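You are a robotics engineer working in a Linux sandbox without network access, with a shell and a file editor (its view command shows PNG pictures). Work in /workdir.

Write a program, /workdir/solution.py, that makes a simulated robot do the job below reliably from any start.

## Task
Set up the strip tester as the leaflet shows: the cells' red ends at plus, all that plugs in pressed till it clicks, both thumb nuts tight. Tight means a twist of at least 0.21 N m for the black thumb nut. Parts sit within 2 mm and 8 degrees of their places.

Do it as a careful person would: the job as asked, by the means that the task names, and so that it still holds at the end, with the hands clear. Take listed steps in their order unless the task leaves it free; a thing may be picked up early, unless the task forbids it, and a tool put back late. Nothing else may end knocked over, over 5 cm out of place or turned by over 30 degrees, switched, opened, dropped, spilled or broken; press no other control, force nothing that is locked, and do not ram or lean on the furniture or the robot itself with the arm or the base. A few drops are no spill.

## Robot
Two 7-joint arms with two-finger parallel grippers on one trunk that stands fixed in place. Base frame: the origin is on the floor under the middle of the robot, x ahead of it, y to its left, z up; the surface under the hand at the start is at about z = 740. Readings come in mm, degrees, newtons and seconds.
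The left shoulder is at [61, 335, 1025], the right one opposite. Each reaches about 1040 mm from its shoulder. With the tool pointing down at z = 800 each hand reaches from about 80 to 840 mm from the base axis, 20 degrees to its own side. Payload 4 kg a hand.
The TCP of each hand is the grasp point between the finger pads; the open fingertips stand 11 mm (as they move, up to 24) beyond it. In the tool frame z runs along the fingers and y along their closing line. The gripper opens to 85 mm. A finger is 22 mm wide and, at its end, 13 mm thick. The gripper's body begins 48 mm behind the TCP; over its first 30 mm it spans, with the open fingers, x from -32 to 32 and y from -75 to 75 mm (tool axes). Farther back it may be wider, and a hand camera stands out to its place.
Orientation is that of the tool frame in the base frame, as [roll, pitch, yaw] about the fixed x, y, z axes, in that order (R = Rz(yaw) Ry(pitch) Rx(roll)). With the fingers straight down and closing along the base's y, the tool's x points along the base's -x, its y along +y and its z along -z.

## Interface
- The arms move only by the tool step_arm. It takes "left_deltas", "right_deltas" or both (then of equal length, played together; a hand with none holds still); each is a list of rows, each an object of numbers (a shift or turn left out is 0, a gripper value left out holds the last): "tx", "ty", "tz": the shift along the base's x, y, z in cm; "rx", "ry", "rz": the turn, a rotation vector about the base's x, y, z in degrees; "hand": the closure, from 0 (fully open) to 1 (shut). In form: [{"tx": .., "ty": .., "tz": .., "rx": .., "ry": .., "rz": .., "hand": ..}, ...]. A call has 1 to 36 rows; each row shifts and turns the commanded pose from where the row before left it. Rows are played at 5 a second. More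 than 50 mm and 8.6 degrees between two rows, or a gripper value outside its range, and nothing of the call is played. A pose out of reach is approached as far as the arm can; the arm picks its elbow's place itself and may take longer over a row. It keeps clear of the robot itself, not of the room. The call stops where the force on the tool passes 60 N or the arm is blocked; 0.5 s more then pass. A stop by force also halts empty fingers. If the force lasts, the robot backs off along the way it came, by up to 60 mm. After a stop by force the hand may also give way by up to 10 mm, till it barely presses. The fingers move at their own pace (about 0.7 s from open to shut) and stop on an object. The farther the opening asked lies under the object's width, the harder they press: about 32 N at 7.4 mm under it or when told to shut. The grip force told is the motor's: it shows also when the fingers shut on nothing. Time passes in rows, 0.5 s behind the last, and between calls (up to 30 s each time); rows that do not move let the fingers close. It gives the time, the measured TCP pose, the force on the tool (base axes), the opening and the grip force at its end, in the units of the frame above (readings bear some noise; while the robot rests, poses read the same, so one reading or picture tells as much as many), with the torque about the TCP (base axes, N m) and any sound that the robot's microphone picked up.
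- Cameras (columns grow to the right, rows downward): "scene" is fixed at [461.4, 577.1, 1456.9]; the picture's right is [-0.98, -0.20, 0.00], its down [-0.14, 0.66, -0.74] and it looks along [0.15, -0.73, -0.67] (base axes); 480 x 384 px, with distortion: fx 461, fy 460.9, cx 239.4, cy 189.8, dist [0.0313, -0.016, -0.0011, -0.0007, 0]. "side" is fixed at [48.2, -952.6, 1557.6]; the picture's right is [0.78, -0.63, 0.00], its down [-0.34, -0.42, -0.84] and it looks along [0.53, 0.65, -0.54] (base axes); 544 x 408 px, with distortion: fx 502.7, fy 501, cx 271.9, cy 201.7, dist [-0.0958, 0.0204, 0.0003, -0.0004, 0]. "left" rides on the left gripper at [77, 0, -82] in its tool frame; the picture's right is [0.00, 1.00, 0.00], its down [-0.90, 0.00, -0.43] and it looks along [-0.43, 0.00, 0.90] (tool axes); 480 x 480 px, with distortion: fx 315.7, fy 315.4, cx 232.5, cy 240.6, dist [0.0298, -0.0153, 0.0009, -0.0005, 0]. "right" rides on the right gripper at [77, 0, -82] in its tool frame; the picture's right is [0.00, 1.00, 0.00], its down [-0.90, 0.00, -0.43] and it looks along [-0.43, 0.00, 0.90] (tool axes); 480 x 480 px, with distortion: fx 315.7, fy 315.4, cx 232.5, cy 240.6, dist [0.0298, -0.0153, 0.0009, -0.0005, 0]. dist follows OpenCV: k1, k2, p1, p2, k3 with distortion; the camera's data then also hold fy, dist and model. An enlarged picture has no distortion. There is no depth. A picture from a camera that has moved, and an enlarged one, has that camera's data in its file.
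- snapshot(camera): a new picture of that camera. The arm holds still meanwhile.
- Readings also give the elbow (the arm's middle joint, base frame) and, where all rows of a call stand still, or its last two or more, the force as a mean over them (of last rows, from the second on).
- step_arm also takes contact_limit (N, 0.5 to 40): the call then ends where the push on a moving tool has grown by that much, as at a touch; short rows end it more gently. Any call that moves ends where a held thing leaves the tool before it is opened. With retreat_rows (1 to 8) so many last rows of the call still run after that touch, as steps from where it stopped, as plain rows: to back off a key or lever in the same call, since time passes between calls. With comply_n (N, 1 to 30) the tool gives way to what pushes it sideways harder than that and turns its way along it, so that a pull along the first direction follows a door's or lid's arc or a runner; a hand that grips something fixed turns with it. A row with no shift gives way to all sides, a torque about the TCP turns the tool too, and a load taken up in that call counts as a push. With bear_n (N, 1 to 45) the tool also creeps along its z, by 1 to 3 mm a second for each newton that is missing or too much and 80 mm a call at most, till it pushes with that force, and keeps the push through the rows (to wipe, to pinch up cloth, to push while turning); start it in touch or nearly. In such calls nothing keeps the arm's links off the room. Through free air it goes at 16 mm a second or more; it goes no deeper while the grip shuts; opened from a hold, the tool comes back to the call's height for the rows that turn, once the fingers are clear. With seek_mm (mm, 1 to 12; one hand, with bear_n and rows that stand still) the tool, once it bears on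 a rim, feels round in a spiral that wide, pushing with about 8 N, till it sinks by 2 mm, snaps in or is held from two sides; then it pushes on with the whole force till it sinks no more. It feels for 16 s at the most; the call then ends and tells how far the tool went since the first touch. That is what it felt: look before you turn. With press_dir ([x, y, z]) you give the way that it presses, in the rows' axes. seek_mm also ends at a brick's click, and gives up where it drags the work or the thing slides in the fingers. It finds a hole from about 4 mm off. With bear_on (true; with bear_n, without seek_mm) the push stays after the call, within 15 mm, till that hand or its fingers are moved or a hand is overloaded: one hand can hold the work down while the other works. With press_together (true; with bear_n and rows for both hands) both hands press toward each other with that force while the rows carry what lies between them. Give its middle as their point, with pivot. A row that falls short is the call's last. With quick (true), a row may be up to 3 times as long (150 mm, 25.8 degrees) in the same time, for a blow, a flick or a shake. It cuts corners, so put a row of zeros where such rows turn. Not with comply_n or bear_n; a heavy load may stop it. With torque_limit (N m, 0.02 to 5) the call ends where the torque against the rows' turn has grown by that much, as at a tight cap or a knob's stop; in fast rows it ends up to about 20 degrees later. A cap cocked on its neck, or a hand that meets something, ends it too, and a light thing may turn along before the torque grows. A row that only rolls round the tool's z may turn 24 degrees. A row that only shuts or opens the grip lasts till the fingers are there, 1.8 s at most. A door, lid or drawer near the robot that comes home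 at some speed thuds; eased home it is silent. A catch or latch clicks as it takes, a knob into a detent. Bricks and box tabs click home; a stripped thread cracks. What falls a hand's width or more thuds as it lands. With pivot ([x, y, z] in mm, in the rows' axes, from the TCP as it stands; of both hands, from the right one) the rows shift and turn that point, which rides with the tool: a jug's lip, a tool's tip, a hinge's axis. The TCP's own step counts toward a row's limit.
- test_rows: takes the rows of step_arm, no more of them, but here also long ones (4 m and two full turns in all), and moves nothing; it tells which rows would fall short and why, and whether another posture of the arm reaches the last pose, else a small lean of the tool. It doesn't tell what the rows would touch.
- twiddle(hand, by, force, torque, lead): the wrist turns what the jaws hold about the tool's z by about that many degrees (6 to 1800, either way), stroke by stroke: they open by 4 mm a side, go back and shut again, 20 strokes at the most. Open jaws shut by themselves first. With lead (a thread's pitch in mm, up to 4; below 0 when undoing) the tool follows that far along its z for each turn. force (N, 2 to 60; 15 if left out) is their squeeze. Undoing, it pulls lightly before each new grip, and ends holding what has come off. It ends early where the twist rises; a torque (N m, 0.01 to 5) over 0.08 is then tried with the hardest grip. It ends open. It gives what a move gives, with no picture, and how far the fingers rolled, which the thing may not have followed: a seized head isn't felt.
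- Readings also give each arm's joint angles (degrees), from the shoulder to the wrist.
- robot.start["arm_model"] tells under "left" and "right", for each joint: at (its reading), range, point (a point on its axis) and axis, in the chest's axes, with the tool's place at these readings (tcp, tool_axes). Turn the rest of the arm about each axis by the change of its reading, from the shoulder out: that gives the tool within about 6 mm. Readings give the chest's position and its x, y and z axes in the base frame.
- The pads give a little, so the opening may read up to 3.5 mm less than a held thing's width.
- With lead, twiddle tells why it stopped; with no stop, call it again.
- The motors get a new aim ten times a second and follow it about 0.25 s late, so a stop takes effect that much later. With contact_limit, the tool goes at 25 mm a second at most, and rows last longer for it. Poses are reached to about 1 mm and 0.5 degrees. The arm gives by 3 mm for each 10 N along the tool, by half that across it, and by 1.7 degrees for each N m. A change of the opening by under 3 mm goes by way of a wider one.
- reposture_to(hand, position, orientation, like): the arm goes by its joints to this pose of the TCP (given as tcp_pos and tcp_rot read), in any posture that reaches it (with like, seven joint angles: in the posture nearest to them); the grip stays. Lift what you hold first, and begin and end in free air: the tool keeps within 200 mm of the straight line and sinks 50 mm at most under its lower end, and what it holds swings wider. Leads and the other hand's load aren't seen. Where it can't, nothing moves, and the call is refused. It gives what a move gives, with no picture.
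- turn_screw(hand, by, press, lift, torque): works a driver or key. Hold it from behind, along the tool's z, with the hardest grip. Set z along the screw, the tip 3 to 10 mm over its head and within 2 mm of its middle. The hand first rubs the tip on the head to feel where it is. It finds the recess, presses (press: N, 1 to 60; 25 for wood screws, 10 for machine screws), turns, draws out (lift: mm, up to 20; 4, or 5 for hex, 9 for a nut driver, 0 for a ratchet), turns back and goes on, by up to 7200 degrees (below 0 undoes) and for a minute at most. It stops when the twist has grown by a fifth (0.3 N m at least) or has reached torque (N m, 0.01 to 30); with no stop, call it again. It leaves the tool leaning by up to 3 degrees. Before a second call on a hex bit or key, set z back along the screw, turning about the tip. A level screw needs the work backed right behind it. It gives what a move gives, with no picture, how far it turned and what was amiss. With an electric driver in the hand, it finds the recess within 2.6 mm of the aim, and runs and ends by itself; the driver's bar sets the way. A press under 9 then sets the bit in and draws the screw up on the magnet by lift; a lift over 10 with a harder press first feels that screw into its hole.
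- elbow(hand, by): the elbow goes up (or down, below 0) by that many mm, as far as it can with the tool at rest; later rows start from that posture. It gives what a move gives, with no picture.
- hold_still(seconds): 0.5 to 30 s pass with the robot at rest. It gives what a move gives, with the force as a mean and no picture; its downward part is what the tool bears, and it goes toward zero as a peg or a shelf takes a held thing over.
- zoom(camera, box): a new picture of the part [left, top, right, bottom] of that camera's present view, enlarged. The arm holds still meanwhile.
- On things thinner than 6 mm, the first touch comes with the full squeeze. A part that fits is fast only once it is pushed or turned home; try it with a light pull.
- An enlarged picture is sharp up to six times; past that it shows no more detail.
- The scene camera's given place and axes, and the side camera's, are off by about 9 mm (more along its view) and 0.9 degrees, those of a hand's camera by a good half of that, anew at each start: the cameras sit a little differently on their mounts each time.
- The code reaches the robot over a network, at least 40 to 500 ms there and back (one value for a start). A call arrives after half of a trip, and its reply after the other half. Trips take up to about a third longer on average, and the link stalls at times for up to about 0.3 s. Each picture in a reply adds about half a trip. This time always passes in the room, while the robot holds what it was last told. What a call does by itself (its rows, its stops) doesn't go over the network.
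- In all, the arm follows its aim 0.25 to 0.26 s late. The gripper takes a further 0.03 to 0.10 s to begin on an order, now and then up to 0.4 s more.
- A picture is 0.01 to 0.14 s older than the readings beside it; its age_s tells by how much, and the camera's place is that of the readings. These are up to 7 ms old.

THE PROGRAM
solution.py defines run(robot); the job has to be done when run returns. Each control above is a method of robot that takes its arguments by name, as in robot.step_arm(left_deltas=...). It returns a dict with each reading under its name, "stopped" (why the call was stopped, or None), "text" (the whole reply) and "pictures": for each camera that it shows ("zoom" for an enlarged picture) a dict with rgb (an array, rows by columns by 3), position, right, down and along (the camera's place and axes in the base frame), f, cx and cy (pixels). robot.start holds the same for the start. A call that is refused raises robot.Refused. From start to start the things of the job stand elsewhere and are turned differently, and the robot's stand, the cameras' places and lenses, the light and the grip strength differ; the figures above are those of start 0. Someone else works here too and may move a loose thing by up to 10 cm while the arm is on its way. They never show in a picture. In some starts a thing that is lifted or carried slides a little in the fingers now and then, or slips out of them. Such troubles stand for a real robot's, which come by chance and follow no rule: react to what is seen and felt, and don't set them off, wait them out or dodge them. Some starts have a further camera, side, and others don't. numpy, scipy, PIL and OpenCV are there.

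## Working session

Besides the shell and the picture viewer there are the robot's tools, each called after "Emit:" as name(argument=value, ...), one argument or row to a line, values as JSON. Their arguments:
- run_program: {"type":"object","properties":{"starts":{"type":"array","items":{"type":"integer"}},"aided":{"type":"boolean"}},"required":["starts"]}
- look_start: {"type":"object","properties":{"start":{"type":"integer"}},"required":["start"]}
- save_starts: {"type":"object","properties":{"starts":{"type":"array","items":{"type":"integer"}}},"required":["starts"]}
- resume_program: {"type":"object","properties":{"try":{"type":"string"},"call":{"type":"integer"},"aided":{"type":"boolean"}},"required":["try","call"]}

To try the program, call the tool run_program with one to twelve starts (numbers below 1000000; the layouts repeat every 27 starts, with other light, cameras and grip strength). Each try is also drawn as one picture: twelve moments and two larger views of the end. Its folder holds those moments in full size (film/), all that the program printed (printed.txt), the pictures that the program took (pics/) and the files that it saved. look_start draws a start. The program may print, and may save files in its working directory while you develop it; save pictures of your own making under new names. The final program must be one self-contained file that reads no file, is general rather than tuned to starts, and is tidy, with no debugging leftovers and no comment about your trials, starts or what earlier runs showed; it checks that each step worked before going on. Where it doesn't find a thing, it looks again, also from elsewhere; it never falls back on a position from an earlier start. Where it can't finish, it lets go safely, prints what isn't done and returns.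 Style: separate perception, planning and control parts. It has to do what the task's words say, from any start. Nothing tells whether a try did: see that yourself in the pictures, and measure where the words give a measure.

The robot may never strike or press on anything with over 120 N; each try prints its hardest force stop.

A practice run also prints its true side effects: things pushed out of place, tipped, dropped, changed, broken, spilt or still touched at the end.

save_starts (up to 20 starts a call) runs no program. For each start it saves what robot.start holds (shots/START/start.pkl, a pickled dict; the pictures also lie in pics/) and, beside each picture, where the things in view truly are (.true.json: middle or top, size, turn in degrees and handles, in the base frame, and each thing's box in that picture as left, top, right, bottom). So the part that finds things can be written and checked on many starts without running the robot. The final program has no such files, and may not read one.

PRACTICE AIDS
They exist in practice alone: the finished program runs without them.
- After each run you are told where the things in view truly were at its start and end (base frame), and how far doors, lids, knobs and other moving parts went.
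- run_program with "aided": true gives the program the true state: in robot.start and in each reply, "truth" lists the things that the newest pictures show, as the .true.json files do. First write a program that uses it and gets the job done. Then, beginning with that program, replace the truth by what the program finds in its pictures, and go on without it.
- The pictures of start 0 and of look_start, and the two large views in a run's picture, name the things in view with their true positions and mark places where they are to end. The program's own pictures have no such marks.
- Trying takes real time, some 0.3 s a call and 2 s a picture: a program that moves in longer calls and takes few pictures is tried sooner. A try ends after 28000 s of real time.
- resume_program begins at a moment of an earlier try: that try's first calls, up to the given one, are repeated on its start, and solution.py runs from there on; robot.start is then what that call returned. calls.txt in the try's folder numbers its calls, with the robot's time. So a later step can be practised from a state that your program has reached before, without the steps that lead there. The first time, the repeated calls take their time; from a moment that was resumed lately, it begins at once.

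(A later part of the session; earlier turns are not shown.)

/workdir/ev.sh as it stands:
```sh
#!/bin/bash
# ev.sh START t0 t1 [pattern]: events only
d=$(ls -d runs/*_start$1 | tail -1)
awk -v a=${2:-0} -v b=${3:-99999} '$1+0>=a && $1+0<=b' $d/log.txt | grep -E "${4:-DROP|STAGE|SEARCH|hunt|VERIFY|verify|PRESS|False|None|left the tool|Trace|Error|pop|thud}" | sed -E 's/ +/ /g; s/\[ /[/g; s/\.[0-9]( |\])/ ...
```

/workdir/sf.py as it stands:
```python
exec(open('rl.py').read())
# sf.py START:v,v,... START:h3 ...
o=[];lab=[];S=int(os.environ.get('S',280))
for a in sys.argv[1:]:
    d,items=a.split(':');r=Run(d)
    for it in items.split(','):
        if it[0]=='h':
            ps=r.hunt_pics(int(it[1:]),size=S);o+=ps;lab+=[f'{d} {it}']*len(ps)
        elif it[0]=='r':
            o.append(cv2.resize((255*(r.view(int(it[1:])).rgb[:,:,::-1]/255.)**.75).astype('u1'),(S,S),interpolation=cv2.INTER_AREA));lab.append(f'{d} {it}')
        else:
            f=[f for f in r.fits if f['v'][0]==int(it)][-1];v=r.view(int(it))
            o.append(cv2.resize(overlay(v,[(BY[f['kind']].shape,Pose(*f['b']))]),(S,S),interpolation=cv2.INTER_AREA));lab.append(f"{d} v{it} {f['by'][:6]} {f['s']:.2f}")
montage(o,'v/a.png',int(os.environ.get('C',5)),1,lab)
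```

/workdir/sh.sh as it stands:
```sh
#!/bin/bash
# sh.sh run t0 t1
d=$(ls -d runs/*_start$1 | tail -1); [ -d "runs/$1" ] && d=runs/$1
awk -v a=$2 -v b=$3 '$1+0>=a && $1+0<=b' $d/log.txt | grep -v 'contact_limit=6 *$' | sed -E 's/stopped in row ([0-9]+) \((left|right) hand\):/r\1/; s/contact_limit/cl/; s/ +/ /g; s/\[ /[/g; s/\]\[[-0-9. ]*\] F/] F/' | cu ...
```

View /workdir/runs/026_start282/film.png

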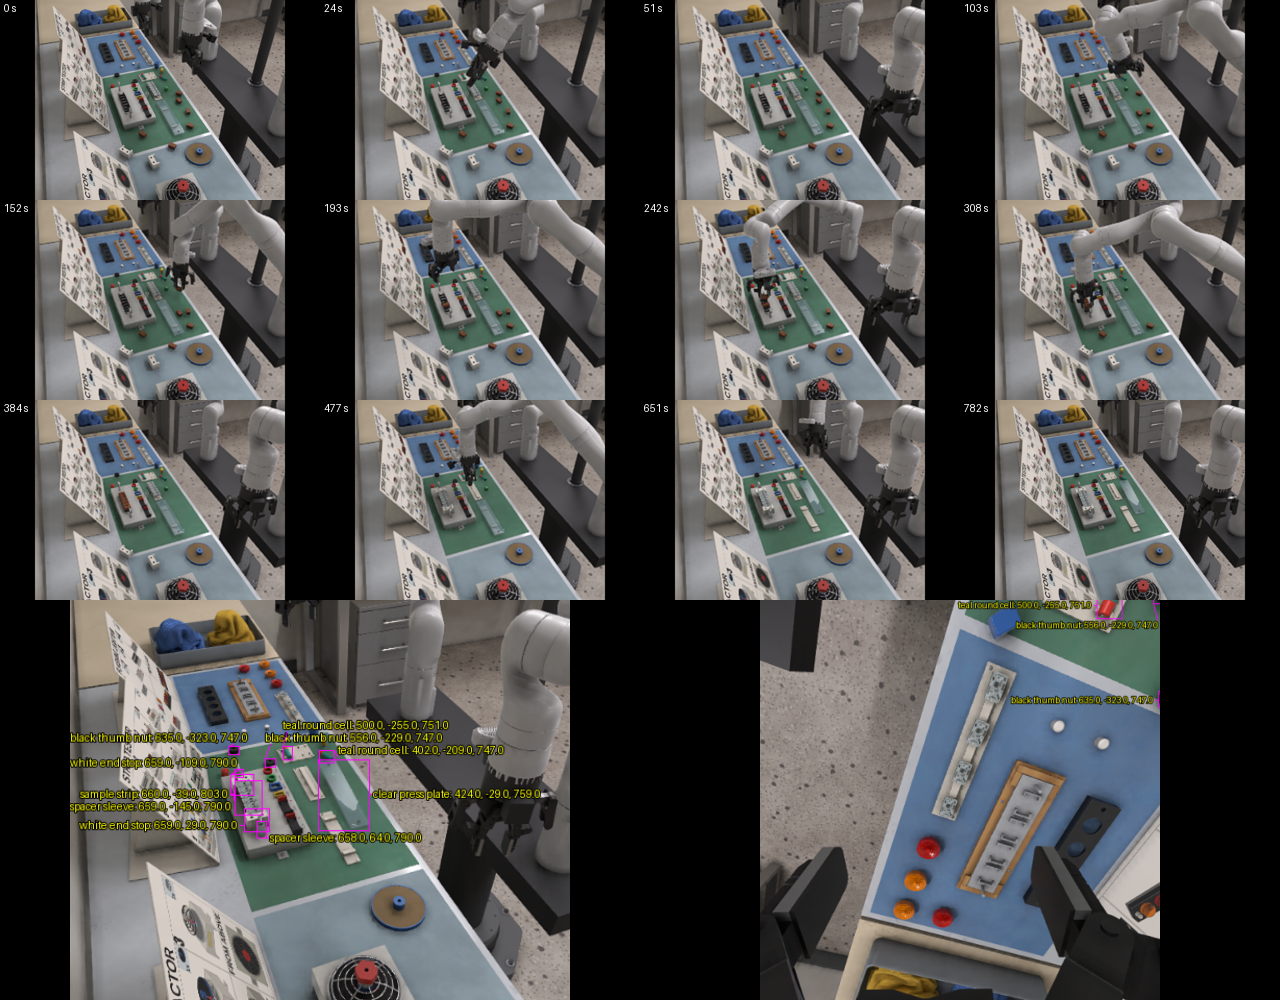

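```bash
cd /workdir && ./sh.sh 282 530 625 230 | head -50; ./sh.sh 282 772 790 230
```

```text
 530.8 . slide R 5 [497.4 -369.1 773.8] y-62 l[0 0] e [0.5 -0.5 -0.0] 0.2 F [0.2 -0.4 0.3] T [1 4 0] w36.1/0 sw19 cl=5 
 531.8 . take R 1 [497.3 -369.2 773.6] y-62 l[0 0] e [0.2 -0.4 -0.2] 0.2 F [-0.4 -0.3 1.5] T [3 -1 -4] w18.1/25 sw19 
 533.0 . slide R 3 [497.2 -367.8 780.0] y-62 l[0 0] e [0.0 1.2 0.3] 0.1 F [0.1 -0.4 0.0] T [-2 -2 1] w18.1/24 sw20 cl=12 
 534.2 . slide R 3 [497.6 -368.7 804.0] y-62 l[0 0] e [0.4 -0.2 2.2] 0.1 F [0.2 -0.7 -1.2] T [-1 0 -1] w18.1/25 sw20 
 534.2 take -> <spacer sleeve [8.7 -0.1 17.1] t180 h-0 s0.87>
 534.2 FIT R <spacer sleeve [8.7 -0.1 17.1] t180 h-0 s0.87> [658.6 -144.1 790.5]
 537.1 . travel R 8 [659.5 -151.6 881.5] y-75 l[0 0] e [-1.4 0.9 -1.1] 0.5 F [-0.5 -0.1 -0.5] T [-2 -3 0] w18.1/25 sw24 6,54,-27,56,22,74,77 
 537.1 ~ inhand spacer sleeve v69 s0.97 [0.2 -0.3 0.1][-0.0 -0.0 0.0]
 537.1 INSERT R <spacer sleeve [8.9 -0.3 17.2] t180 h0 s0.97> [661.2 -152.6 807.7] [658.6 -144.1 790.5]
 538.7 . slide R 4 [661.7 -153.2 867.9] y-75 l[0 0] e [0.5 -0.6 -0.8] 0.1 F [-0.5 0.7 -1.2] T [4 -1 -6] w18.1/25 sw23 cl=4 
 540.5 . lower R 27 [661.5 -151.3 862.6] y-75 l[0 0] e [0.3 1.3 57.9] 0.2 F [0.1 -0.2 0.0] T [1 -1 -3] w18.1/24 sw23 cl=4 STOP:r6 TOUCH
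 561.4 . seek R 3 [660.7 -151.6 806.1] y-73 l[0 1] e [-0.8 -0.3 -56.5] 2.3 F [-3.5 1.4 9.9] T [19 17 8] w17.3/25 sw23 bear_n=10 seek_mm=4 
 561.4 insert -> True
 563.3 . release R 4 [659.8 -153.2 816.3] y-73 l[0 0] e [-0.8 -1.6 -4.8] 0.8 F [0.2 -0.4 0.2] T [0 -4 -1] w36.6/0 sw23 
 566.9 . travel R 13 [660.3 -155.1 892.8] y-75 l[0 0] e [-1.0 -2.4 0.1] 0.4 F [-0.3 -0.8 0.5] T [-3 -3 -1] w36.6/0 sw22 6,53,-26,56,21,75,77 
 566.9 ~ sight spacer sleeve v70 s0.92 c1.00 [-0.0 0.1 0.0][-0.0 -0.0 -0.0]
 566.9 plan#12 2.4s
 566.9 TAKE <move 0.7 R <press plate [484.3 100.1 756.0] t3 h90 s0.71> pick [483.6 100.1 770.9] y-90 l[3 0] w48 to [658.7 -40.1 807.0] fit>
 572.6 . travel R 9 [480.4 99.0 855.6] y-90 l[3 0] e [-0.2 -1.1 -0.2] 0.4 F [0.3 -0.3 -0.6] T [1 1 2] w66.2/0 sw16 37,49,-20,69,20,63,31 
 572.6 ~ sight press plate v71 s0.98 c1.00 [0.1 0.3 -0.0][0.0 -0.0 0.1]
 574.4 . travel R 3 [483.0 100.5 794.1] y-90 l[3 0] e [0.6 0.1 -1.7] 0.2 F [-0.5 -0.2 0.3] T [2 -3 0] w66.2/0 sw16 37,54,-18,71,21,56,30 
 576.0 . slide R 5 [484.9 101.0 771.2] y-90 l[3 0] e [1.2 0.6 0.3] 0.1 F [1.5 -0.3 0.4] T [-1 2 4] w66.2/0 sw17 cl=5 
 577.6 . take R 1 [484.9 101.0 771.5] y-90 l[3 0] e [0.7 0.4 0.5] 0.2 F [-0.7 0.4 0.4] T [-1 4 1] w48.2/25 sw16 
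 579.0 . slide R 3 [484.8 101.0 776.7] y-90 l[3 0] e [0.3 0.2 -0.5] 0.1 F [-0.4 0.2 -0.2] T [1 1 2] w48.2/24 sw16 cl=12 
 580.2 . slide R 3 [483.7 101.1 799.4] y-90 l[3 0] e [-0.9 0.2 0.4] 0.0 F [0.0 0.1 -1.2] T [-1 -5 3] w48.2/24 sw16 
 580.2 take -> <press plate [-0.6 -1.2 15.5] t180 h-0 s0.98>
 580.2 FIT R <press plate [-0.6 -1.2 15.5] t180 h-0 s0.98> [658.7 -40.1 807.0]
 583.4 . travel R 10 [658.7 -42.6 871.1] y-90 l[0 0] e [0.0 -3.1 2.6] 0.2 F [-0.2 -0.3 -1.0] T [2 2 -3] w48.2/25 sw19 19,60,-20,44,18,79,56 
 583.4 ~ inhand press plate v72 s0.96 [0.0 -0.6 8.0][-0.1 -0.3 0.0]
 586.2 . travel R 2 [659.5 -38.9 876.8] y-90 l[0 1] e [0.2 0.7 0.3] 0.3 F [-0.3 -0.5 -0.6] T [0 2 1] w48.2/25 sw20 19,60,-21,43,17,80,57 
 586.2 ~ inhand press plate v73 s0.95 [-0.2 -0.0 0.0][-0.0 -0.0 0.0]
 586.2 INSERT R <press plate [-0.8 -0.7 23.5] t180 h0 s0.95> [659.4 -39.4 834.5] [658.7 -40.1 807.0]
 587.8 . slide R 4 [658.1 -37.4 859.9] y-90 l[0 1] e [-1.3 2.0 -2.6] 0.3 F [-0.2 -0.7 -1.5] T [0 2 0] w48.2/25 sw19 cl=4 
 589.9 . lower R 15 [660.5 -38.5 856.8] y-90 l[0 0] e [1.1 0.9 25.3] 0.3 F [-0.6 -0.8 0.9] T [4 -1 -5] w48.2/24 sw21 cl=4 STOP:r7 TOUCH
 593.1 . seek R 3 [661.4 -40.7 845.5] y-91 l[0 3] e [0.9 -2.2 -11.3] 2.8 F [0.1 0.6 -0.2] T [5 -2 1] w48.2/25 sw22 bear_n=10 seek_mm=4 STOP:r3 it sank and bears again, or is held from two sides; the commanded pose is now t
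 594.8 . slide R 13 [661.5 -40.8 845.5] y-91 l[0 3] e [0.1 -0.1 19.0] 0.1 F [0.4 -0.7 1.7] T [0 0 1] w48.2/25 sw22 cl=7 STOP:r5 TOUCH
 594.8 insert -> False
 596.8 . slide R 7 [659.2 -39.6 875.8] y-90 l[0 0] e [-0.2 -0.2 -0.7] 0.2 F [-0.2 -0.7 -1.7] T [0 0 -4] w48.2/25 sw20 
 598.1 . travel R 2 [658.3 -39.3 877.3] y-90 l[0 0] e [-0.4 0.1 0.8] 0.2 F [-0.2 -0.5 0.0] T [0 -2 -2] w48.2/25 sw20 19,60,-20,43,17,80,57 
 598.1 ~ inhand press plate v74 s0.93 [2.4 0.2 4.8][0.1 -176.4 0.1]
 598.1 SET_DOWN R <press plate [1.5 0.2 28.4] t3 h-180 s0.93> [485.5 99.4 751.8]
 604.1 . travel R 15 [423.8 -26.0 810.9] y-90 l[0 1] e [-1.2 0.7 1.1] 0.6 F [-0.4 -0.1 -0.6] T [-4 -2 -1] w48.2/25 sw14 27,40,-20,99,19,43,34 
 606.4 . slide R 17 [425.3 -26.8 795.3] y-90 l[0 1] e [0.3 -0.1 27.5] 0.6 F [-0.4 -0.4 -1.0] T [3 -1 -2] w48.2/25 sw14 cl=3 STOP:r9 TOUCH
 608.4 . release R 4 [426.0 -26.9 810.3] y-90 l[0 0] e [0.8 -0.1 0.0] 0.6 F [0.4 0.5 -0.4] T [-1 2 0] w66.4/0 sw14 
 608.4 EXAMINE <press plate [425.4 -25.0 766.9] t176 h-90 s1.00> 35
 611.9 . travel R 11 [382.8 -95.2 956.0] y-140 l[12 21] e [-1.0 2.6 -1.6] 0.2 F [0.1 0.6 0.3] T [2 -1 -1] w85.2/0 sw5 1,8,-28,123,-18,30,27 
 615.4 . travel R 11 [352.8 -67.4 958.7] y-80 l[21 12] e [0.9 -1.0 1.3] 0.2 F [0.0 0.3 -0.5] T [-2 -2 1] w85.2/0 sw5 18,6,-31,125,23,29,33 
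 617.9 . travel R 7 [388.1 -3.3 970.1] y-100 l[10 -6] e [-0.0 -0.9 -0.5] 0.5 F [-0.5 -0.2 0.8] T [2 -2 2] w85.2/0 sw13 35,26,-26,91,25,67,11 
 620.9 . travel R 9 [425.9 -69.2 972.5] y-140 l[0 12] e [-0.3 -1.5 1.7] 0.4 F [-1.0 0.9 -0.3] T [-1 -1 -1] w85.2/0 sw11 10,21,-24,98,-2,56,8 
 620.9 hunt#2 v75+4 r35 27s
 773.8 . travel R 7 [660.6 -82.1 1006.5] y-120 l[0 12] e [1.5 0.0 -0.1] 0.4 F [-0.2 -0.1 0.7] T [0 0 0] w85.2/0 sw3 17,48,-2,41,-10,87,42 
 773.8 ~ verify sample strip v95 s0.90 c1.00 [0.7 0.1 0.4][-0.0 1.2 0.2]
 773.8 verify -> True
 773.8 plan#13 3.0s
 773.8 PARK R
 781.5 . park R 13 [380.4 -471.4 1031.6] y-70 l[0 0] e [0.4 -1.4 1.6] 0.2 F [0.0 0.2 0.5] T [-2 1 2] w85.2/0 sw0 
 781.5 park -> True
```

```bash
cd /workdir && ./ev.sh 290 280 1100 | cut -c1-200 | head -90
```

```text
 294 SET_DOWN L <stop [0 0 15] t173 h180 s1.00> None
 319 hunt#0 v41+4 r35 12s <stop [626 223 756] t0 h-89 s0.99>
 371 insert -> False
 438 SEARCH sleeve [612 -291 756]
 452 hunt#1 v54+4 r160 25s <sleeve [705 -309 756] t0 h1 s0.82> <sleeve [467 -426 748] t90 h-0 s0.67> <sleeve [566 -441 756] t96 h87 s0.44>
 488 hunt#2 v58+4 r12 9s <sleeve [705 -309 756] t0 h8 s0.92>
 488 take -> None
 569 . release R 8 [710 104 857] y-105 l[5 20] e [1 -7 -6] 1 F [0 0 0] T [1 1 1] w27.0/0 sw21 HEARD:pop
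 571 TAKE <move 9 R <strip [708 9 802] t0 h-90 s1.00> pick [708 -4 822] y-90 l[0 10] w34 to [535 -64 752] STAGE>
 611 hunt#3 v70+4 r35 24s <strip [536 -63 755] t4 h-91 s0.78> <strip [536 -63 755] t4 h-91 s0.77> <strip [536 -63 755] t4 h-91 s0.77>
 611 PRESS <block [709 62 787] t0 h-0 s1.00>
 651 . slide L 2 [709 70 829] y90 l[0 -30] e [-0 2 -4] 0 F [-1 0 -0] T [0 2 2] w0.2/25 sw25 HEARD:pop
 651 VERIFY <block [709 62 787] t0 h-0 s1.00>
 661 ~ verify block v74 s0.86 c0.88 [-0 0 0][-0 -0 -0]
 661 verify -> True
 661 VERIFY <stop [708 78 790] t0 h90 s1.00>
 672 ~ verify stop v78 s0.99 c1.00 [-0 -0 0][0 -0 -2]
 672 verify -> True
 672 VERIFY <stop [709 -59 790] t0 h-89 s1.00>
 683 ~ verify stop v82 s0.99 c1.00 [-0 -0 -0][-0 0 -0]
 683 verify -> True
 710 TAKE <move 8 L <strip [708 9 802] t0 h-90 s1.00> pick [709 23 822] y90 l[0 -10] w34 to [535 -64 752] STAGE>
 750 hunt#4 v91+4 r35 24s <strip [535 -64 755] t1 h-90 s0.76> <strip [535 -64 755] t1 h-90 s0.76> <strip [535 -64 755] t1 h-90 s0.76>
 750 PRESS <block [709 -0 787] t0 h-0 s1.00>
 786 VERIFY <block [709 -0 787] t0 h-0 s1.00>
 797 ~ verify block v95 s0.95 c1.00 [-0 -0 0][-0 -0 -0]
 797 verify -> True
 797 PRESS <block [709 -21 787] t0 h-0 s1.00>
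 817 VERIFY <block [709 -21 787] t0 h-0 s1.00>
 829 ~ verify block v99 s0.97 c1.00 [-0 -0 0][-0 -0 0]
 829 verify -> True
 829 PRESS <block [709 20 787] t0 h-0 s1.00>
 849 VERIFY <block [709 20 787] t0 h-0 s1.00>
 861 ~ verify block v103 s0.95 c1.00 [-0 -0 0][0 -0 0]
 861 verify -> True
 861 PRESS <block [709 41 787] t0 h-0 s1.00>
 873 VERIFY <block [709 41 787] t0 h-0 s1.00>
 886 ~ verify block v107 s0.98 c1.00 [-0 -0 0][0 -0 -0]
 886 verify -> True
 886 PRESS <block [709 62 787] t0 h-0 s1.00>
 896 . slide L 2 [708 72 829] y90 l[-1 -30] e [-0 3 -5] 0 F [0 0 -0] T [0 -1 0] w0.2/26 sw48 HEARD:pop
 896 VERIFY <block [709 62 787] t0 h-0 s1.00>
 906 ~ verify block v111 s0.91 c0.95 [-0 -0 1][-0 -0 -0]
 906 verify -> True
 906 PRESS <block [709 -42 787] t0 h-0 s1.00>
 922 . slide R 2 [708 -48 833] y-90 l[0 19] e [-0 -1 -0] 0 F [-0 -0 -0] T [1 2 -2] w0.0/25 sw19 HEARD:pop
 925 VERIFY <block [709 -42 787] t0 h-0 s1.00>
 938 ~ verify block v115 s0.86 c0.88 [-0 -0 0][-0 0 0]
 938 verify -> True
 938 VERIFY <stop [708 78 790] t0 h90 s1.00>
 949 ~ verify stop v119 s0.98 c1.00 [0 0 -0][-0 0 0]
 949 verify -> True
 949 VERIFY <stop [709 -59 790] t0 h-89 s1.00>
 959 ~ verify stop v123 s0.98 c1.00 [-1 0 0][0 -0 -0]
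 959 verify -> True
 985 TAKE <move 9 R <strip [708 9 802] t0 h-90 s1.00> pick [708 -4 822] y-90 l[0 10] w34 to [535 -64 752] STAGE>
1023 hunt#5 v132+4 r35 23s <strip [535 -64 755] t3 h-90 s0.78> <strip [536 -63 754] t3 h-90 s0.78> <strip [536 -63 754] t1 h-90 s0.77>
1023 PRESS <block [709 -0 787] t0 h-0 s1.00>
1063 VERIFY <block [709 -0 787] t0 h-0 s1.00>
1074 ~ verify block v136 s0.99 c1.00 [-0 -0 0][-0 -0 -0]
1074 verify -> True
```

```bash
cd /workdir && ./sh.sh 290 330 400 230 | head -40; echo ...; ./sh.sh 290 555 712 230 | grep -v "travel" | head -70
```

```text
 335.3 . travel L 8 [625.9 257.6 847.6] y-89 l[0 -30] e [0.4 -0.3 0.0] 0.3 F [-0.2 -0.6 -0.3] T [6 0 -1] w66.7/0 sw6 -12,49,-7,78,-29,61,-68 
 335.3 ~ sight end stop v45 s0.99 c1.00 [0.1 -0.1 -0.0][-0.0 -0.0 -0.1]
 337.2 . travel L 4 [626.8 227.1 795.8] y-89 l[0 -30] e [0.6 -0.7 0.2] 0.1 F [0.5 -0.4 -0.6] T [2 2 -1] w66.7/0 sw7 -9,54,-7,80,-30,54,-66 
 339.0 . slide L 6 [626.7 228.0 770.1] y-89 l[0 -30] e [0.5 0.2 -0.5] 0.1 F [-0.2 0.4 0.5] T [4 -1 -1] w66.7/0 sw9 cl=5 
 340.8 . take L 1 [626.6 228.0 770.3] y-89 l[0 -30] e [0.2 0.1 -0.1] 0.1 F [-0.6 0.0 0.1] T [0 1 2] w47.9/31 sw9 
 342.0 . slide L 3 [626.1 228.1 776.2] y-89 l[0 -30] e [-0.4 0.2 -0.2] 0.1 F [0.9 0.2 -0.2] T [1 4 -1] w47.9/31 sw8 cl=12 
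 343.2 . slide L 3 [625.8 227.4 799.4] y-89 l[0 -30] e [-0.5 -0.6 1.1] 0.1 F [-1.1 -0.3 -0.9] T [3 -4 -1] w47.9/32 sw8 
 343.2 take -> <end stop [3.1 -0.4 14.7] t150 h180 s0.99>
 343.2 FIT L <end stop [3.1 -0.4 14.7] t150 h180 s0.99> [709.1 -59.4 774.0]
 347.9 . travel L 18 [709.7 -55.3 849.2] y-90 l[0 -30] e [0.6 -0.5 1.1] 0.3 F [-0.6 0.9 0.1] T [0 -3 -2] w47.9/31 sw6 18,66,-3,38,-28,67,-101 
 347.9 ~ inhand end stop v46 s0.36 [-0.1 0.2 0.0][-0.0 -0.0 0.1]
 347.9 INSERT L <end stop [3.1 0.0 14.7] t150 h180 s1.00> [709.1 -54.8 804.3] [709.1 -59.4 774.0]
 351.4 . slide L 8 [709.2 -55.3 827.0] y-90 l[0 -30] e [0.1 -0.5 9.7] 0.3 F [0.6 -0.4 0.8] T [0 5 0] w47.9/31 sw5 cl=4 STOP:r8 TOUCH
 352.8 . lower L 12 [709.2 -55.3 826.9] y-90 l[0 -30] e [0.1 -0.5 25.6] 0.3 F [-0.7 -0.3 0.3] T [-2 2 2] w47.9/31 sw4 cl=4 STOP:r3 TOUCH
 370.0 . seek L 3 [706.7 -54.3 826.6] y-90 l[1 -30] e [-2.5 1.0 -0.3] 1.6 F [9.7 -2.3 5.1] T [-14 -30 11] w47.9/31 sw5 bear_n=10 seek_mm=4 
 371.7 . slide L 21 [707.0 -54.2 826.6] y-90 l[2 -30] e [1.7 -0.0 31.5] 0.1 F [0.4 -0.4 -0.8] T [2 -1 2] w47.9/30 sw5 cl=7 STOP:r5 TOUCH
 371.7 insert -> False
 372.7 . slide L 2 [708.9 -54.5 830.6] y-90 l[0 -30] e [-0.2 0.3 -0.7] 0.1 F [-0.3 -0.6 -0.5] T [-1 4 0] w47.9/31 sw5 
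 374.3 . travel L 3 [708.8 -55.9 847.6] y-90 l[0 -30] e [-0.3 -1.1 -0.5] 0.1 F [0.2 -0.5 -0.2] T [0 -1 0] w47.9/31 sw5 19,66,-3,38,-28,67,-100 
 374.3 ~ inhand end stop v47 s0.95 [10.2 0.2 19.8][0.1 0.0 0.3]
 377.1 . travel L 3 [708.2 -54.6 871.2] y-90 l[0 -30] e [-0.7 -0.8 0.8] 0.3 F [0.1 0.7 -0.9] T [3 -1 1] w47.9/31 sw5 19,65,-3,37,-28,70,-102 
 377.1 ~ inhand end stop v48 s0.98 [0.0 0.0 -0.1][-0.1 0.3 0.2]
 377.1 INSERT L <end stop [13.4 0.3 34.4] t150 h-180 s0.98> [708.9 -53.6 826.5] [709.1 -59.4 774.0]
 379.6 . slide L 8 [708.3 -52.1 838.8] y-90 l[0 -30] e [-0.6 1.5 -0.7] 0.3 F [-0.2 -0.7 -1.0] T [-1 2 0] w47.9/31 sw4 cl=4 
 381.8 . lower L 8 [709.7 -54.4 826.0] y-90 l[0 -30] e [0.8 -0.8 2.5] 0.2 F [0.2 1.0 1.3] T [2 4 1] w47.9/31 sw5 cl=4 
 381.8 insert -> True
 383.6 . release L 4 [708.9 -54.0 838.7] y-90 l[0 -30] e [-0.4 -0.1 -0.8] 0.1 F [-0.4 0.4 -1.0] T [-3 -2 0] w66.1/0 sw5 
 385.6 . travel L 5 [708.9 -23.9 902.3] y-89 l[0 -30] e [-0.1 -0.6 -1.0] 0.2 F [0.1 0.7 -0.2] T [-1 -5 3] w66.1/0 sw4 16,62,-3,39,-28,72,-101 
 385.6 ~ sight end stop v49 s0.99 c1.00 [0.1 -0.2 -0.0][-0.0 -0.0 0.6]
 385.6 plan#9 3.8s
 385.6 TAKE <move 1.7 L <sample strip [534.7 -68.0 754.8] t0 h-86 s0.77> pick [533.8 -54.5 775.0] y-86 l[1 -10] w34 to [708.9 9.5 800.0] fit>
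 392.1 . travel L 6 [533.4 -44.6 860.5] y-86 l[0 -10] e [0.2 -0.4 1.4] 0.3 F [-0.1 1.3 0.3] T [0 1 1] w51.8/0 sw4 38,45,8,75,-17,56,-118 
 392.1 ~ sight sample strip v50 s0.90 c1.00 [0.2 -0.3 -0.0][0.0 0.0 0.1]
 394.0 . travel L 3 [535.0 -54.2 800.2] y-86 l[0 -10] e [1.0 0.6 0.2] 0.5 F [0.4 0.0 0.0] T [2 -1 -7] w51.8/0 sw4 38,50,7,76,-18,49,-117 
 395.8 . slide L 6 [534.2 -54.2 774.3] y-86 l[1 -10] e [0.2 0.6 -0.7] 0.4 F [-0.4 -0.9 0.9] T [-4 -2 -2] w51.8/0 sw4 cl=5 
 397.1 . take L 1 [534.4 -54.1 774.4] y-86 l[1 -10] e [0.3 0.5 -0.3] 0.1 F [0.1 0.8 -0.4] T [-2 4 0] w34.0/32 sw5 
 398.3 . slide L 3 [533.9 -54.9 781.6] y-86 l[1 -10] e [-0.3 -0.5 1.0] 0.1 F [-1.0 -0.1 -1.2] T [-1 -4 1] w34.0/32 sw5 cl=12 
 399.7 . slide L 3 [533.8 -54.9 803.4] y-86 l[1 -10] e [-0.3 -0.3 0.4] 0.0 F [0.1 -0.3 0.0] T [1 2 -2] w34.0/32 sw5 
 399.7 take -> <sample strip [-10.7 -0.5 21.7] t170 h-180 s0.90>
 399.7 FIT L <sample strip [-10.7 -0.5 21.7] t170 h-180 s0.90> [708.9 9.5 800.0]
...
 566.8 . seek R 3 [708.7 112.2 809.6] y-105 l[5 21] e [0.4 -0.9 -34.1] 1.1 F [1.6 12.9 6.1] T [16 -8 -3] w17.2/31 sw19 bear_n=10 seek_mm=4 
 566.8 insert -> True
 569.7 . release R 8 [710.5 104.4 857.2] y-105 l[5 20] e [1.5 -7.7 -6.7] 1.2 F [0.2 0.6 0.0] T [1 1 1] w27.0/0 sw21 HEARD:pop
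 571.5 ~ sight spacer sleeve v67 s0.98 c1.00 [0.1 -0.8 0.0][-0.0 0.0 0.0]
 571.5 plan#13 7.7s
 571.5 TAKE <move 9.0 R <sample strip [708.9 9.5 802.7] t0 h-90 s1.00> pick [708.9 -4.0 822.9] y-90 l[0 10] w34 to [535.4 -64.5 752.6] STAGE>
 581.6 ~ sight sample strip v68 s0.89 c1.00 [0.3 -0.1 0.0][-0.0 0.0 -0.3]
 585.5 . slide R 6 [708.0 -4.1 821.9] y-90 l[0 10] e [-1.2 0.1 -1.0] 0.1 F [0.8 -0.3 0.0] T [0 -1 -1] w52.3/0 sw17 cl=5 
 586.7 . take R 1 [708.1 -3.9 822.3] y-90 l[0 10] e [-0.6 0.2 -0.2] 0.1 F [-0.5 0.6 0.3] T [0 3 -4] w34.1/32 sw17 
 588.0 . slide R 3 [708.6 -3.7 827.7] y-90 l[0 10] e [0.1 0.3 -0.7] 0.1 F [-0.7 -0.3 0.4] T [2 -3 5] w34.1/31 sw16 cl=12 
 589.2 . slide R 3 [708.4 -3.5 849.8] y-90 l[0 10] e [-0.1 0.4 -0.3] 0.0 F [0.2 0.7 0.1] T [3 -2 2] w34.1/32 sw17 
 589.2 take -> <sample strip [9.6 1.0 21.6] t170 h-180 s0.89>
 589.2 SET_DOWN R <sample strip [9.6 1.0 21.6] t170 h-180 s0.89> [535.4 -64.5 752.6]
 593.1 ~ inhand sample strip v69 s0.92 [-0.6 0.3 -0.9][0.3 1.0 -0.4]
 597.3 . slide R 13 [536.8 -76.4 775.1] y-91 l[-1 8] e [1.3 -0.2 12.5] 0.3 F [0.3 -0.5 0.0] T [-2 -4 0] w34.1/32 sw13 cl=3 STOP:r11 TOUCH
 599.1 . release R 4 [537.3 -75.7 789.5] y-91 l[-1 8] e [0.1 0.7 -0.6] 0.1 F [0.0 1.6 -0.2] T [4 1 -2] w43.0/0 sw13 
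 599.1 EXAMINE <sample strip [536.7 -64.6 755.8] t2 h-90 s1.00> 35
 611.5 hunt#3 v70+4 r35 24s <sample strip [536.2 -63.8 755.7] t4 h-91 s0.78> <sample strip [536.3 -63.8 755.6] t4 h-91 s0.77> <sample strip [536.3 -63.7 755.5] t4 h-91 s0.77>
 611.5 examine -> True
 611.5 PRESS <probe block [709.2 62.5 787.5] t0 h-0 s1.00>
 611.5 PARK R
 639.9 . park R 12 [380.1 -470.4 1030.1] y-70 l[0 0] e [0.1 -0.4 0.1] 0.1 F [0.0 0.1 0.3] T [-2 1 -2] w85.0/0 sw0 
 639.9 park -> True
 650.1 . slide L 14 [709.0 66.6 822.3] y90 l[0 -30] e [-0.2 -2.2 7.7] 0.4 F [-3.2 -0.5 10.0] T [-9 2 -2] w0.2/22 sw27 cl=11 HEARD:snap
 651.2 . slide L 2 [709.0 70.8 829.9] y90 l[0 -30] e [-0.2 2.0 -4.7] 0.3 F [-1.5 0.1 -0.5] T [0 2 2] w0.2/25 sw25 HEARD:pop
 651.2 VERIFY <probe block [709.2 62.5 787.5] t0 h-0 s1.00>
 661.7 ~ verify probe block v74 s0.86 c0.88 [-0.5 0.2 0.7][-0.3 -0.5 -0.1]
 661.7 verify -> True
 661.7 AUDIT
 661.7 VERIFY <end stop [708.7 78.7 790.0] t0 h90 s1.00>
 672.6 ~ verify end stop v78 s0.99 c1.00 [-0.1 -0.1 0.0][0.2 -0.2 -2.0]
 672.6 verify -> True
 672.6 VERIFY <end stop [709.2 -59.7 790.0] t0 h-89 s1.00>
 683.9 ~ verify end stop v82 s0.99 c1.00 [-0.7 -0.1 -0.5][-0.0 0.2 -0.1]
 683.9 verify -> True
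 683.9 plan#14 2.1s
 683.9 TAKE <move 1.9 L <sample strip [536.2 -63.8 755.7] t4 h-91 s0.78> pick [537.7 -50.5 775.9] y90 l[-4 -10] w34 to [708.9 9.5 800.0] fit>
 690.2 ~ sight sample strip v86 s0.89 c1.00 [0.1 -0.0 -0.0][-0.0 -0.0 -0.2]
 694.1 . slide L 5 [537.1 -52.5 775.6] y90 l[-4 -9] e [-0.8 -2.0 -0.3] 0.2 F [0.2 -0.4 -0.4] T [2 1 0] w46.5/0 sw15 cl=5 
 694.9 . slide L 1 [537.4 -50.5 775.6] y90 l[-4 -9] e [-0.5 -0.0 -0.3] 0.2 F [0.0 0.7 0.0] T [-1 -1 5] w46.5/0 sw15 cl=5 
 696.1 . take L 1 [537.6 -51.2 775.6] y90 l[-4 -10] e [-0.1 -0.7 -0.2] 0.4 F [-0.7 -0.5 0.1] T [-2 -1 -2] w34.2/32 sw16 
 697.4 . slide L 3 [538.2 -50.1 781.1] y90 l[-4 -10] e [0.5 0.7 -0.6] 0.3 F [-0.8 -0.4 -0.7] T [-4 4 -1] w34.2/32 sw16 cl=12 
 698.6 . slide L 3 [538.6 -50.5 802.8] y90 l[-4 -10] e [0.7 0.0 -0.7] 0.2 F [-0.5 0.1 0.8] T [-1 0 5] w34.2/32 sw16 
 698.6 take -> <sample strip [9.1 -0.3 21.8] t170 h0 s0.89>
 698.6 FIT L <sample strip [9.1 -0.3 21.8] t170 h0 s0.89> [708.9 9.5 800.0]
 701.7 ~ inhand sample strip v87 s0.90 [0.3 -0.2 2.1][-0.0 0.7 0.1]
 701.7 INSERT L <sample strip [9.4 -0.2 23.9] t170 h0 s0.90> [708.8 22.7 824.8] [708.9 9.5 800.0]
 704.2 . slide L 3 [708.6 23.0 835.2] y90 l[0 -10] e [-0.2 0.3 0.4] 0.2 F [-0.3 0.7 -0.2] T [-1 -1 2] w34.2/32 sw18 cl=4 
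 706.0 . lower L 6 [707.8 23.0 824.0] y90 l[0 -10] e [-1.0 0.3 2.2] 0.3 F [-0.7 0.7 2.7] T [2 3 4] w34.2/32 sw18 cl=4 
 706.0 insert -> True
 707.9 . release L 4 [707.5 22.8 838.3] y90 l[0 -9] e [-0.8 -0.0 0.6] 0.4 F [0.6 -0.8 -0.3] T [-4 1 0] w52.2/0 sw20 
 710.7 ~ sight sample strip v88 s0.82 c1.00 [-0.8 -0.0 -0.0][-0.0 0.0 0.1]
 710.7 plan#15 7.9s
 710.7 TAKE <move 8.5 L <sample strip [708.9 9.5 802.7] t0 h-90 s1.00> pick [709.0 23.0 822.9] y90 l[0 -10] w34 to [535.4 -64.5 752.6] STAGE>
```

```bash
cd /workdir && grep -E "snap|pop|thud" runs/026_start290/log.txt | cut -c1-170 | sed -E 's/ +/ /g'; ./sh.sh 290 640 652 230; ./sh.sh 290 776 787 230;  ./sh.sh 290 886 897 230; ./sh.sh 290 910 926 230; ./sh.sh 290 536 570 230
```

```text
 100.7 . lower R 8 [709.2 -4.0 810.4] y-90 l[ 0 10] e [ 0.4 -0.4 5.5] 0.6 F [1.0 0.7 0.5] T [13 8 2] w30.3/32 sw19 contact_limit=4 STOP:stopped in row 8 (right hand
 125.4 . lower R 8 [708.9 -27.8 810.6] y-90 l[ 0 10] e [ 0.2 -0.0 6.5] 0.4 F [ 0.0 1.4 -2.0] T [18 13 4] w30.0/32 sw19 contact_limit=4 STOP:stopped in row 8 (right h
 160.0 . seek L 3 [708.7 29.4 809.9] y90 l[ 0 -10] e [-0.4 1.5 -5.7] 0.9 F [-0.2 0.4 0.4] T [-1 0 1] w30.2/31 sw12 bear_n=10 seek_mm=4 STOP:stopped in row 3 (lef
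 187.9 . seek L 3 [709.1 48.7 810.7] y90 l[ 0 -10] e [-0.4 -0.2 -4.7] 0.6 F [-0.2 -1.7 0.9] T [-4 0 2] w29.8/32 sw14 bear_n=10 seek_mm=4 STOP:stopped in row 3 (lef
 214.8 . lower L 8 [708.9 65.6 812.3] y90 l[0 0] e [-0.5 0.1 6.4] 0.5 F [-1.2 0.4 -0.6] T [-19 -7 0] w29.9/32 sw10 contact_limit=4 STOP:stopped in row 8 (left ha
 242.3 . lower L 8 [708.2 -43.3 810.8] y90 l[ 1 -10] e [-0.1 -0.4 6.5] 0.2 F [ 2.4 -1.6 0.4] T [ 8 13 -6] w29.9/32 sw21 contact_limit=4 STOP:stopped in row 8 (left h
 569.7 . release R 8 [710.5 104.4 857.2] y-105 l[ 5 20] e [ 1.5 -7.7 -6.7] 1.2 F [0.2 0.6 0.0] T [1 1 1] w27.0/0 sw21 HEARD:pop
 650.1 . slide L 14 [709.0 66.6 822.3] y90 l[ 0 -30] e [-0.2 -2.2 7.7] 0.4 F [-3.2 -0.5 10.0] T [-9 2 -2] w0.2/22 sw27 contact_limit=11 HEARD:snap
 651.2 . slide L 2 [709.0 70.8 829.9] y90 l[ 0 -30] e [-0.2 2.0 -4.7] 0.3 F [-1.5 0.1 -0.5] T [0 2 2] w0.2/25 sw25 HEARD:pop
 895.1 . slide L 14 [710.0 66.9 822.5] y90 l[ 0 -30] e [ 0.8 -1.9 7.9] 0.5 F [-1.1 -2.3 11.0] T [-6 9 -3] w0.2/22 sw48 contact_limit=11 HEARD:snap
 896.4 . slide L 2 [708.5 72.0 829.1] y90 l[ -1 -30] e [-0.7 3.2 -5.5] 0.6 F [ 0.1 0.2 -0.6] T [ 0 -1 0] w0.2/26 sw48 HEARD:pop
 922.1 . slide R 2 [708.8 -48.4 833.8] y-90 l[ 0 19] e [-0.3 -1.7 -0.9] 0.7 F [-0.3 -0.6 -0.1] T [ 1 2 -2] w0.0/25 sw19 HEARD:pop
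 924.8 . slide R 10 [708.9 -47.6 823.9] y-90 l[ 0 20] e [-0.2 -0.9 9.2] 0.1 F [-3.2 -3.1 11.9] T [-5 11 -1] w0.0/22 sw20 contact_limit=18 HEARD:snap
 981.4 . lower R 6 [709.7 -4.0 823.8] y-90 l[ 0 10] e [ 1.2 -0.6 3.0] 0.1 F [-1.1 -0.1 0.0] T [ 6 -1 -1] w34.0/31 sw8 contact_limit=4 STOP:stopped in row 6 (right ha
 646.7 . travel L 24 [708.3 68.5 841.5] y90 l[0 -30] e [-0.9 -0.3 -0.1] 0.3 F [0.0 -0.1 -0.2] T [-4 -4 -2] w0.2/25 sw25 -0,64,-27,51,-6,62,82 
 650.1 . slide L 14 [709.0 66.6 822.3] y90 l[0 -30] e [-0.2 -2.2 7.7] 0.4 F [-3.2 -0.5 10.0] T [-9 2 -2] w0.2/22 sw27 cl=11 HEARD:snap
 651.2 . slide L 2 [709.0 70.8 829.9] y90 l[0 -30] e [-0.2 2.0 -4.7] 0.3 F [-1.5 0.1 -0.5] T [0 2 2] w0.2/25 sw25 HEARD:pop
 651.2 VERIFY <probe block [709.2 62.5 787.5] t0 h-0 s1.00>
 778.3 . travel L 9 [707.5 -1.2 841.3] y180 l[10 0] e [0.3 -0.7 0.4] 0.2 F [-0.5 0.2 0.9] T [2 3 -3] w0.0/21 sw0 29,63,1,41,4,68,-30 
 782.0 . slide L 14 [707.5 -1.2 824.7] y180 l[10 0] e [0.3 -0.7 10.8] 0.1 F [0.2 0.7 0.8] T [-3 -1 2] w0.0/23 sw0 cl=11 STOP:r14 TOUCH
 782.9 . slide L 1 [707.4 0.4 833.2] y180 l[10 0] e [0.2 0.9 -0.7] 0.1 F [0.0 -0.2 0.0] T [0 1 0] w0.0/20 sw1 
 785.5 . slide L 10 [707.1 0.2 824.0] y180 l[10 0] e [-0.1 0.7 10.1] 0.2 F [-6.2 1.8 13.2] T [4 21 3] w0.0/22 sw1 cl=18 
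 786.5 . slide L 2 [706.6 0.8 827.2] y180 l[10 0] e [-0.6 1.3 -6.7] 0.1 F [-0.2 0.1 0.4] T [3 2 2] w0.0/20 sw0 
 786.5 VERIFY <probe block [709.1 -0.5 787.5] t0 h-0 s1.00>
 886.1 . travel L 8 [665.2 41.8 991.6] y180 l[12 0] e [-1.6 0.3 0.1] 0.4 F [0.8 0.6 -0.2] T [0 -1 2] w85.5/0 sw14 22,47,-16,48,18,76,-34 
 886.1 ~ verify probe block v107 s0.98 c1.00 [-0.3 -0.6 0.8][0.1 -0.2 -0.2]
 886.1 verify -> True
 886.1 PRESS <probe block [709.2 62.5 787.5] t0 h-0 s1.00>
 891.7 . travel L 18 [710.0 69.3 841.1] y90 l[0 -30] e [0.8 0.5 -0.5] 0.1 F [-0.3 0.7 -0.7] T [0 -1 -1] w0.2/26 sw47 -7,69,-50,50,19,63,69 
 895.1 . slide L 14 [710.0 66.9 822.5] y90 l[0 -30] e [0.8 -1.9 7.9] 0.5 F [-1.1 -2.3 11.0] T [-6 9 -3] w0.2/22 sw48 cl=11 HEARD:snap
 896.4 . slide L 2 [708.5 72.0 829.1] y90 l[-1 -30] e [-0.7 3.2 -5.5] 0.6 F [0.1 0.2 -0.6] T [0 -1 0] w0.2/26 sw48 HEARD:pop
 896.4 VERIFY <probe block [709.2 62.5 787.5] t0 h-0 s1.00>
 911.1 . park L 13 [378.1 469.7 1028.5] y70 l[0 0] e [-1.9 -0.3 -1.5] 0.1 F [1.4 0.2 -0.3] T [0 -2 2] w85.2/0 sw12 
 911.1 park -> True
 917.5 . travel R 25 [708.5 -45.2 841.7] y-90 l[0 20] e [-0.6 1.5 0.0] 0.1 F [0.1 -0.5 -0.2] T [0 2 1] w0.0/26 sw19 9,64,-20,44,-1,68,73 
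 921.0 . slide R 14 [708.9 -43.1 823.8] y-90 l[0 21] e [-0.2 3.6 9.1] 0.6 F [1.0 2.7 0.8] T [1 -3 2] w0.0/22 sw21 cl=11 STOP:r14 TOUCH
 922.1 . slide R 2 [708.8 -48.4 833.8] y-90 l[0 19] e [-0.3 -1.7 -0.9] 0.7 F [-0.3 -0.6 -0.1] T [1 2 -2] w0.0/25 sw19 HEARD:pop
 924.8 . slide R 10 [708.9 -47.6 823.9] y-90 l[0 20] e [-0.2 -0.9 9.2] 0.1 F [-3.2 -3.1 11.9] T [-5 11 -1] w0.0/22 sw20 cl=18 HEARD:snap
 925.8 . slide R 2 [707.8 -47.3 828.9] y-90 l[0 20] e [-1.3 -0.6 -5.8] 0.4 F [-0.3 0.1 -0.5] T [-1 0 0] w0.0/26 sw21 
 925.8 VERIFY <probe block [709.1 -42.5 787.5] t0 h-0 s1.00>
 536.7 . slide R 3 [758.1 -242.8 781.8] y-134 l[14 14] e [0.6 -0.5 -0.0] 0.0 F [0.3 0.1 -1.0] T [0 0 -1] w17.5/32 sw12 cl=12 
 537.9 . slide R 3 [757.6 -242.3 804.4] y-134 l[14 14] e [-0.1 0.2 0.6] 0.0 F [0.7 -0.1 -1.0] T [-1 1 0] w17.5/31 sw14 
 537.9 take -> <spacer sleeve [-6.6 -0.1 18.3] t160 h0 s0.92>
 537.9 FIT R <spacer sleeve [-6.6 -0.1 18.3] t160 h0 s0.92> [709.2 114.0 790.5]
 541.7 . travel R 13 [710.2 115.1 883.9] y-105 l[6 20] e [1.2 1.3 -1.1] 0.3 F [-0.5 0.0 0.0] T [-3 -3 0] w17.5/32 sw22 26,70,-16,20,1,75,45 
 541.7 ~ inhand spacer sleeve v66 s0.95 [0.4 0.2 0.2][0.1 -0.1 0.0]
 541.7 INSERT R <spacer sleeve [-6.3 0.2 18.6] t160 h0 s0.95> [708.6 113.5 810.1] [709.2 114.0 790.5]
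 543.5 . slide R 4 [708.9 113.5 871.7] y-105 l[6 20] e [0.3 0.0 0.6] 0.2 F [-0.3 0.2 0.4] T [0 1 -1] w17.5/32 sw20 cl=4 
 546.7 . lower R 27 [708.3 113.1 843.7] y-105 l[6 20] e [-0.3 -0.4 36.6] 0.2 F [1.8 1.2 0.2] T [3 -6 2] w17.5/32 sw19 cl=4 STOP:r13 TOUCH
 566.8 . seek R 3 [708.7 112.2 809.6] y-105 l[5 21] e [0.4 -0.9 -34.1] 1.1 F [1.6 12.9 6.1] T [16 -8 -3] w17.2/31 sw19 bear_n=10 seek_mm=4 
 566.8 insert -> True
 569.7 . release R 8 [710.5 104.4 857.2] y-105 l[5 20] e [1.5 -7.7 -6.7] 1.2 F [0.2 0.6 0.0] T [1 1 1] w27.0/0 sw21 HEARD:pop
```

```bash
cd /workdir && export OMP_NUM_THREADS=1 OPENBLAS_NUM_THREADS=1 && S=380 C=4 python3 sf.py 290:r74,r75,r76,r77,r115,r116,r117,r118
```

```text
(no output)
```

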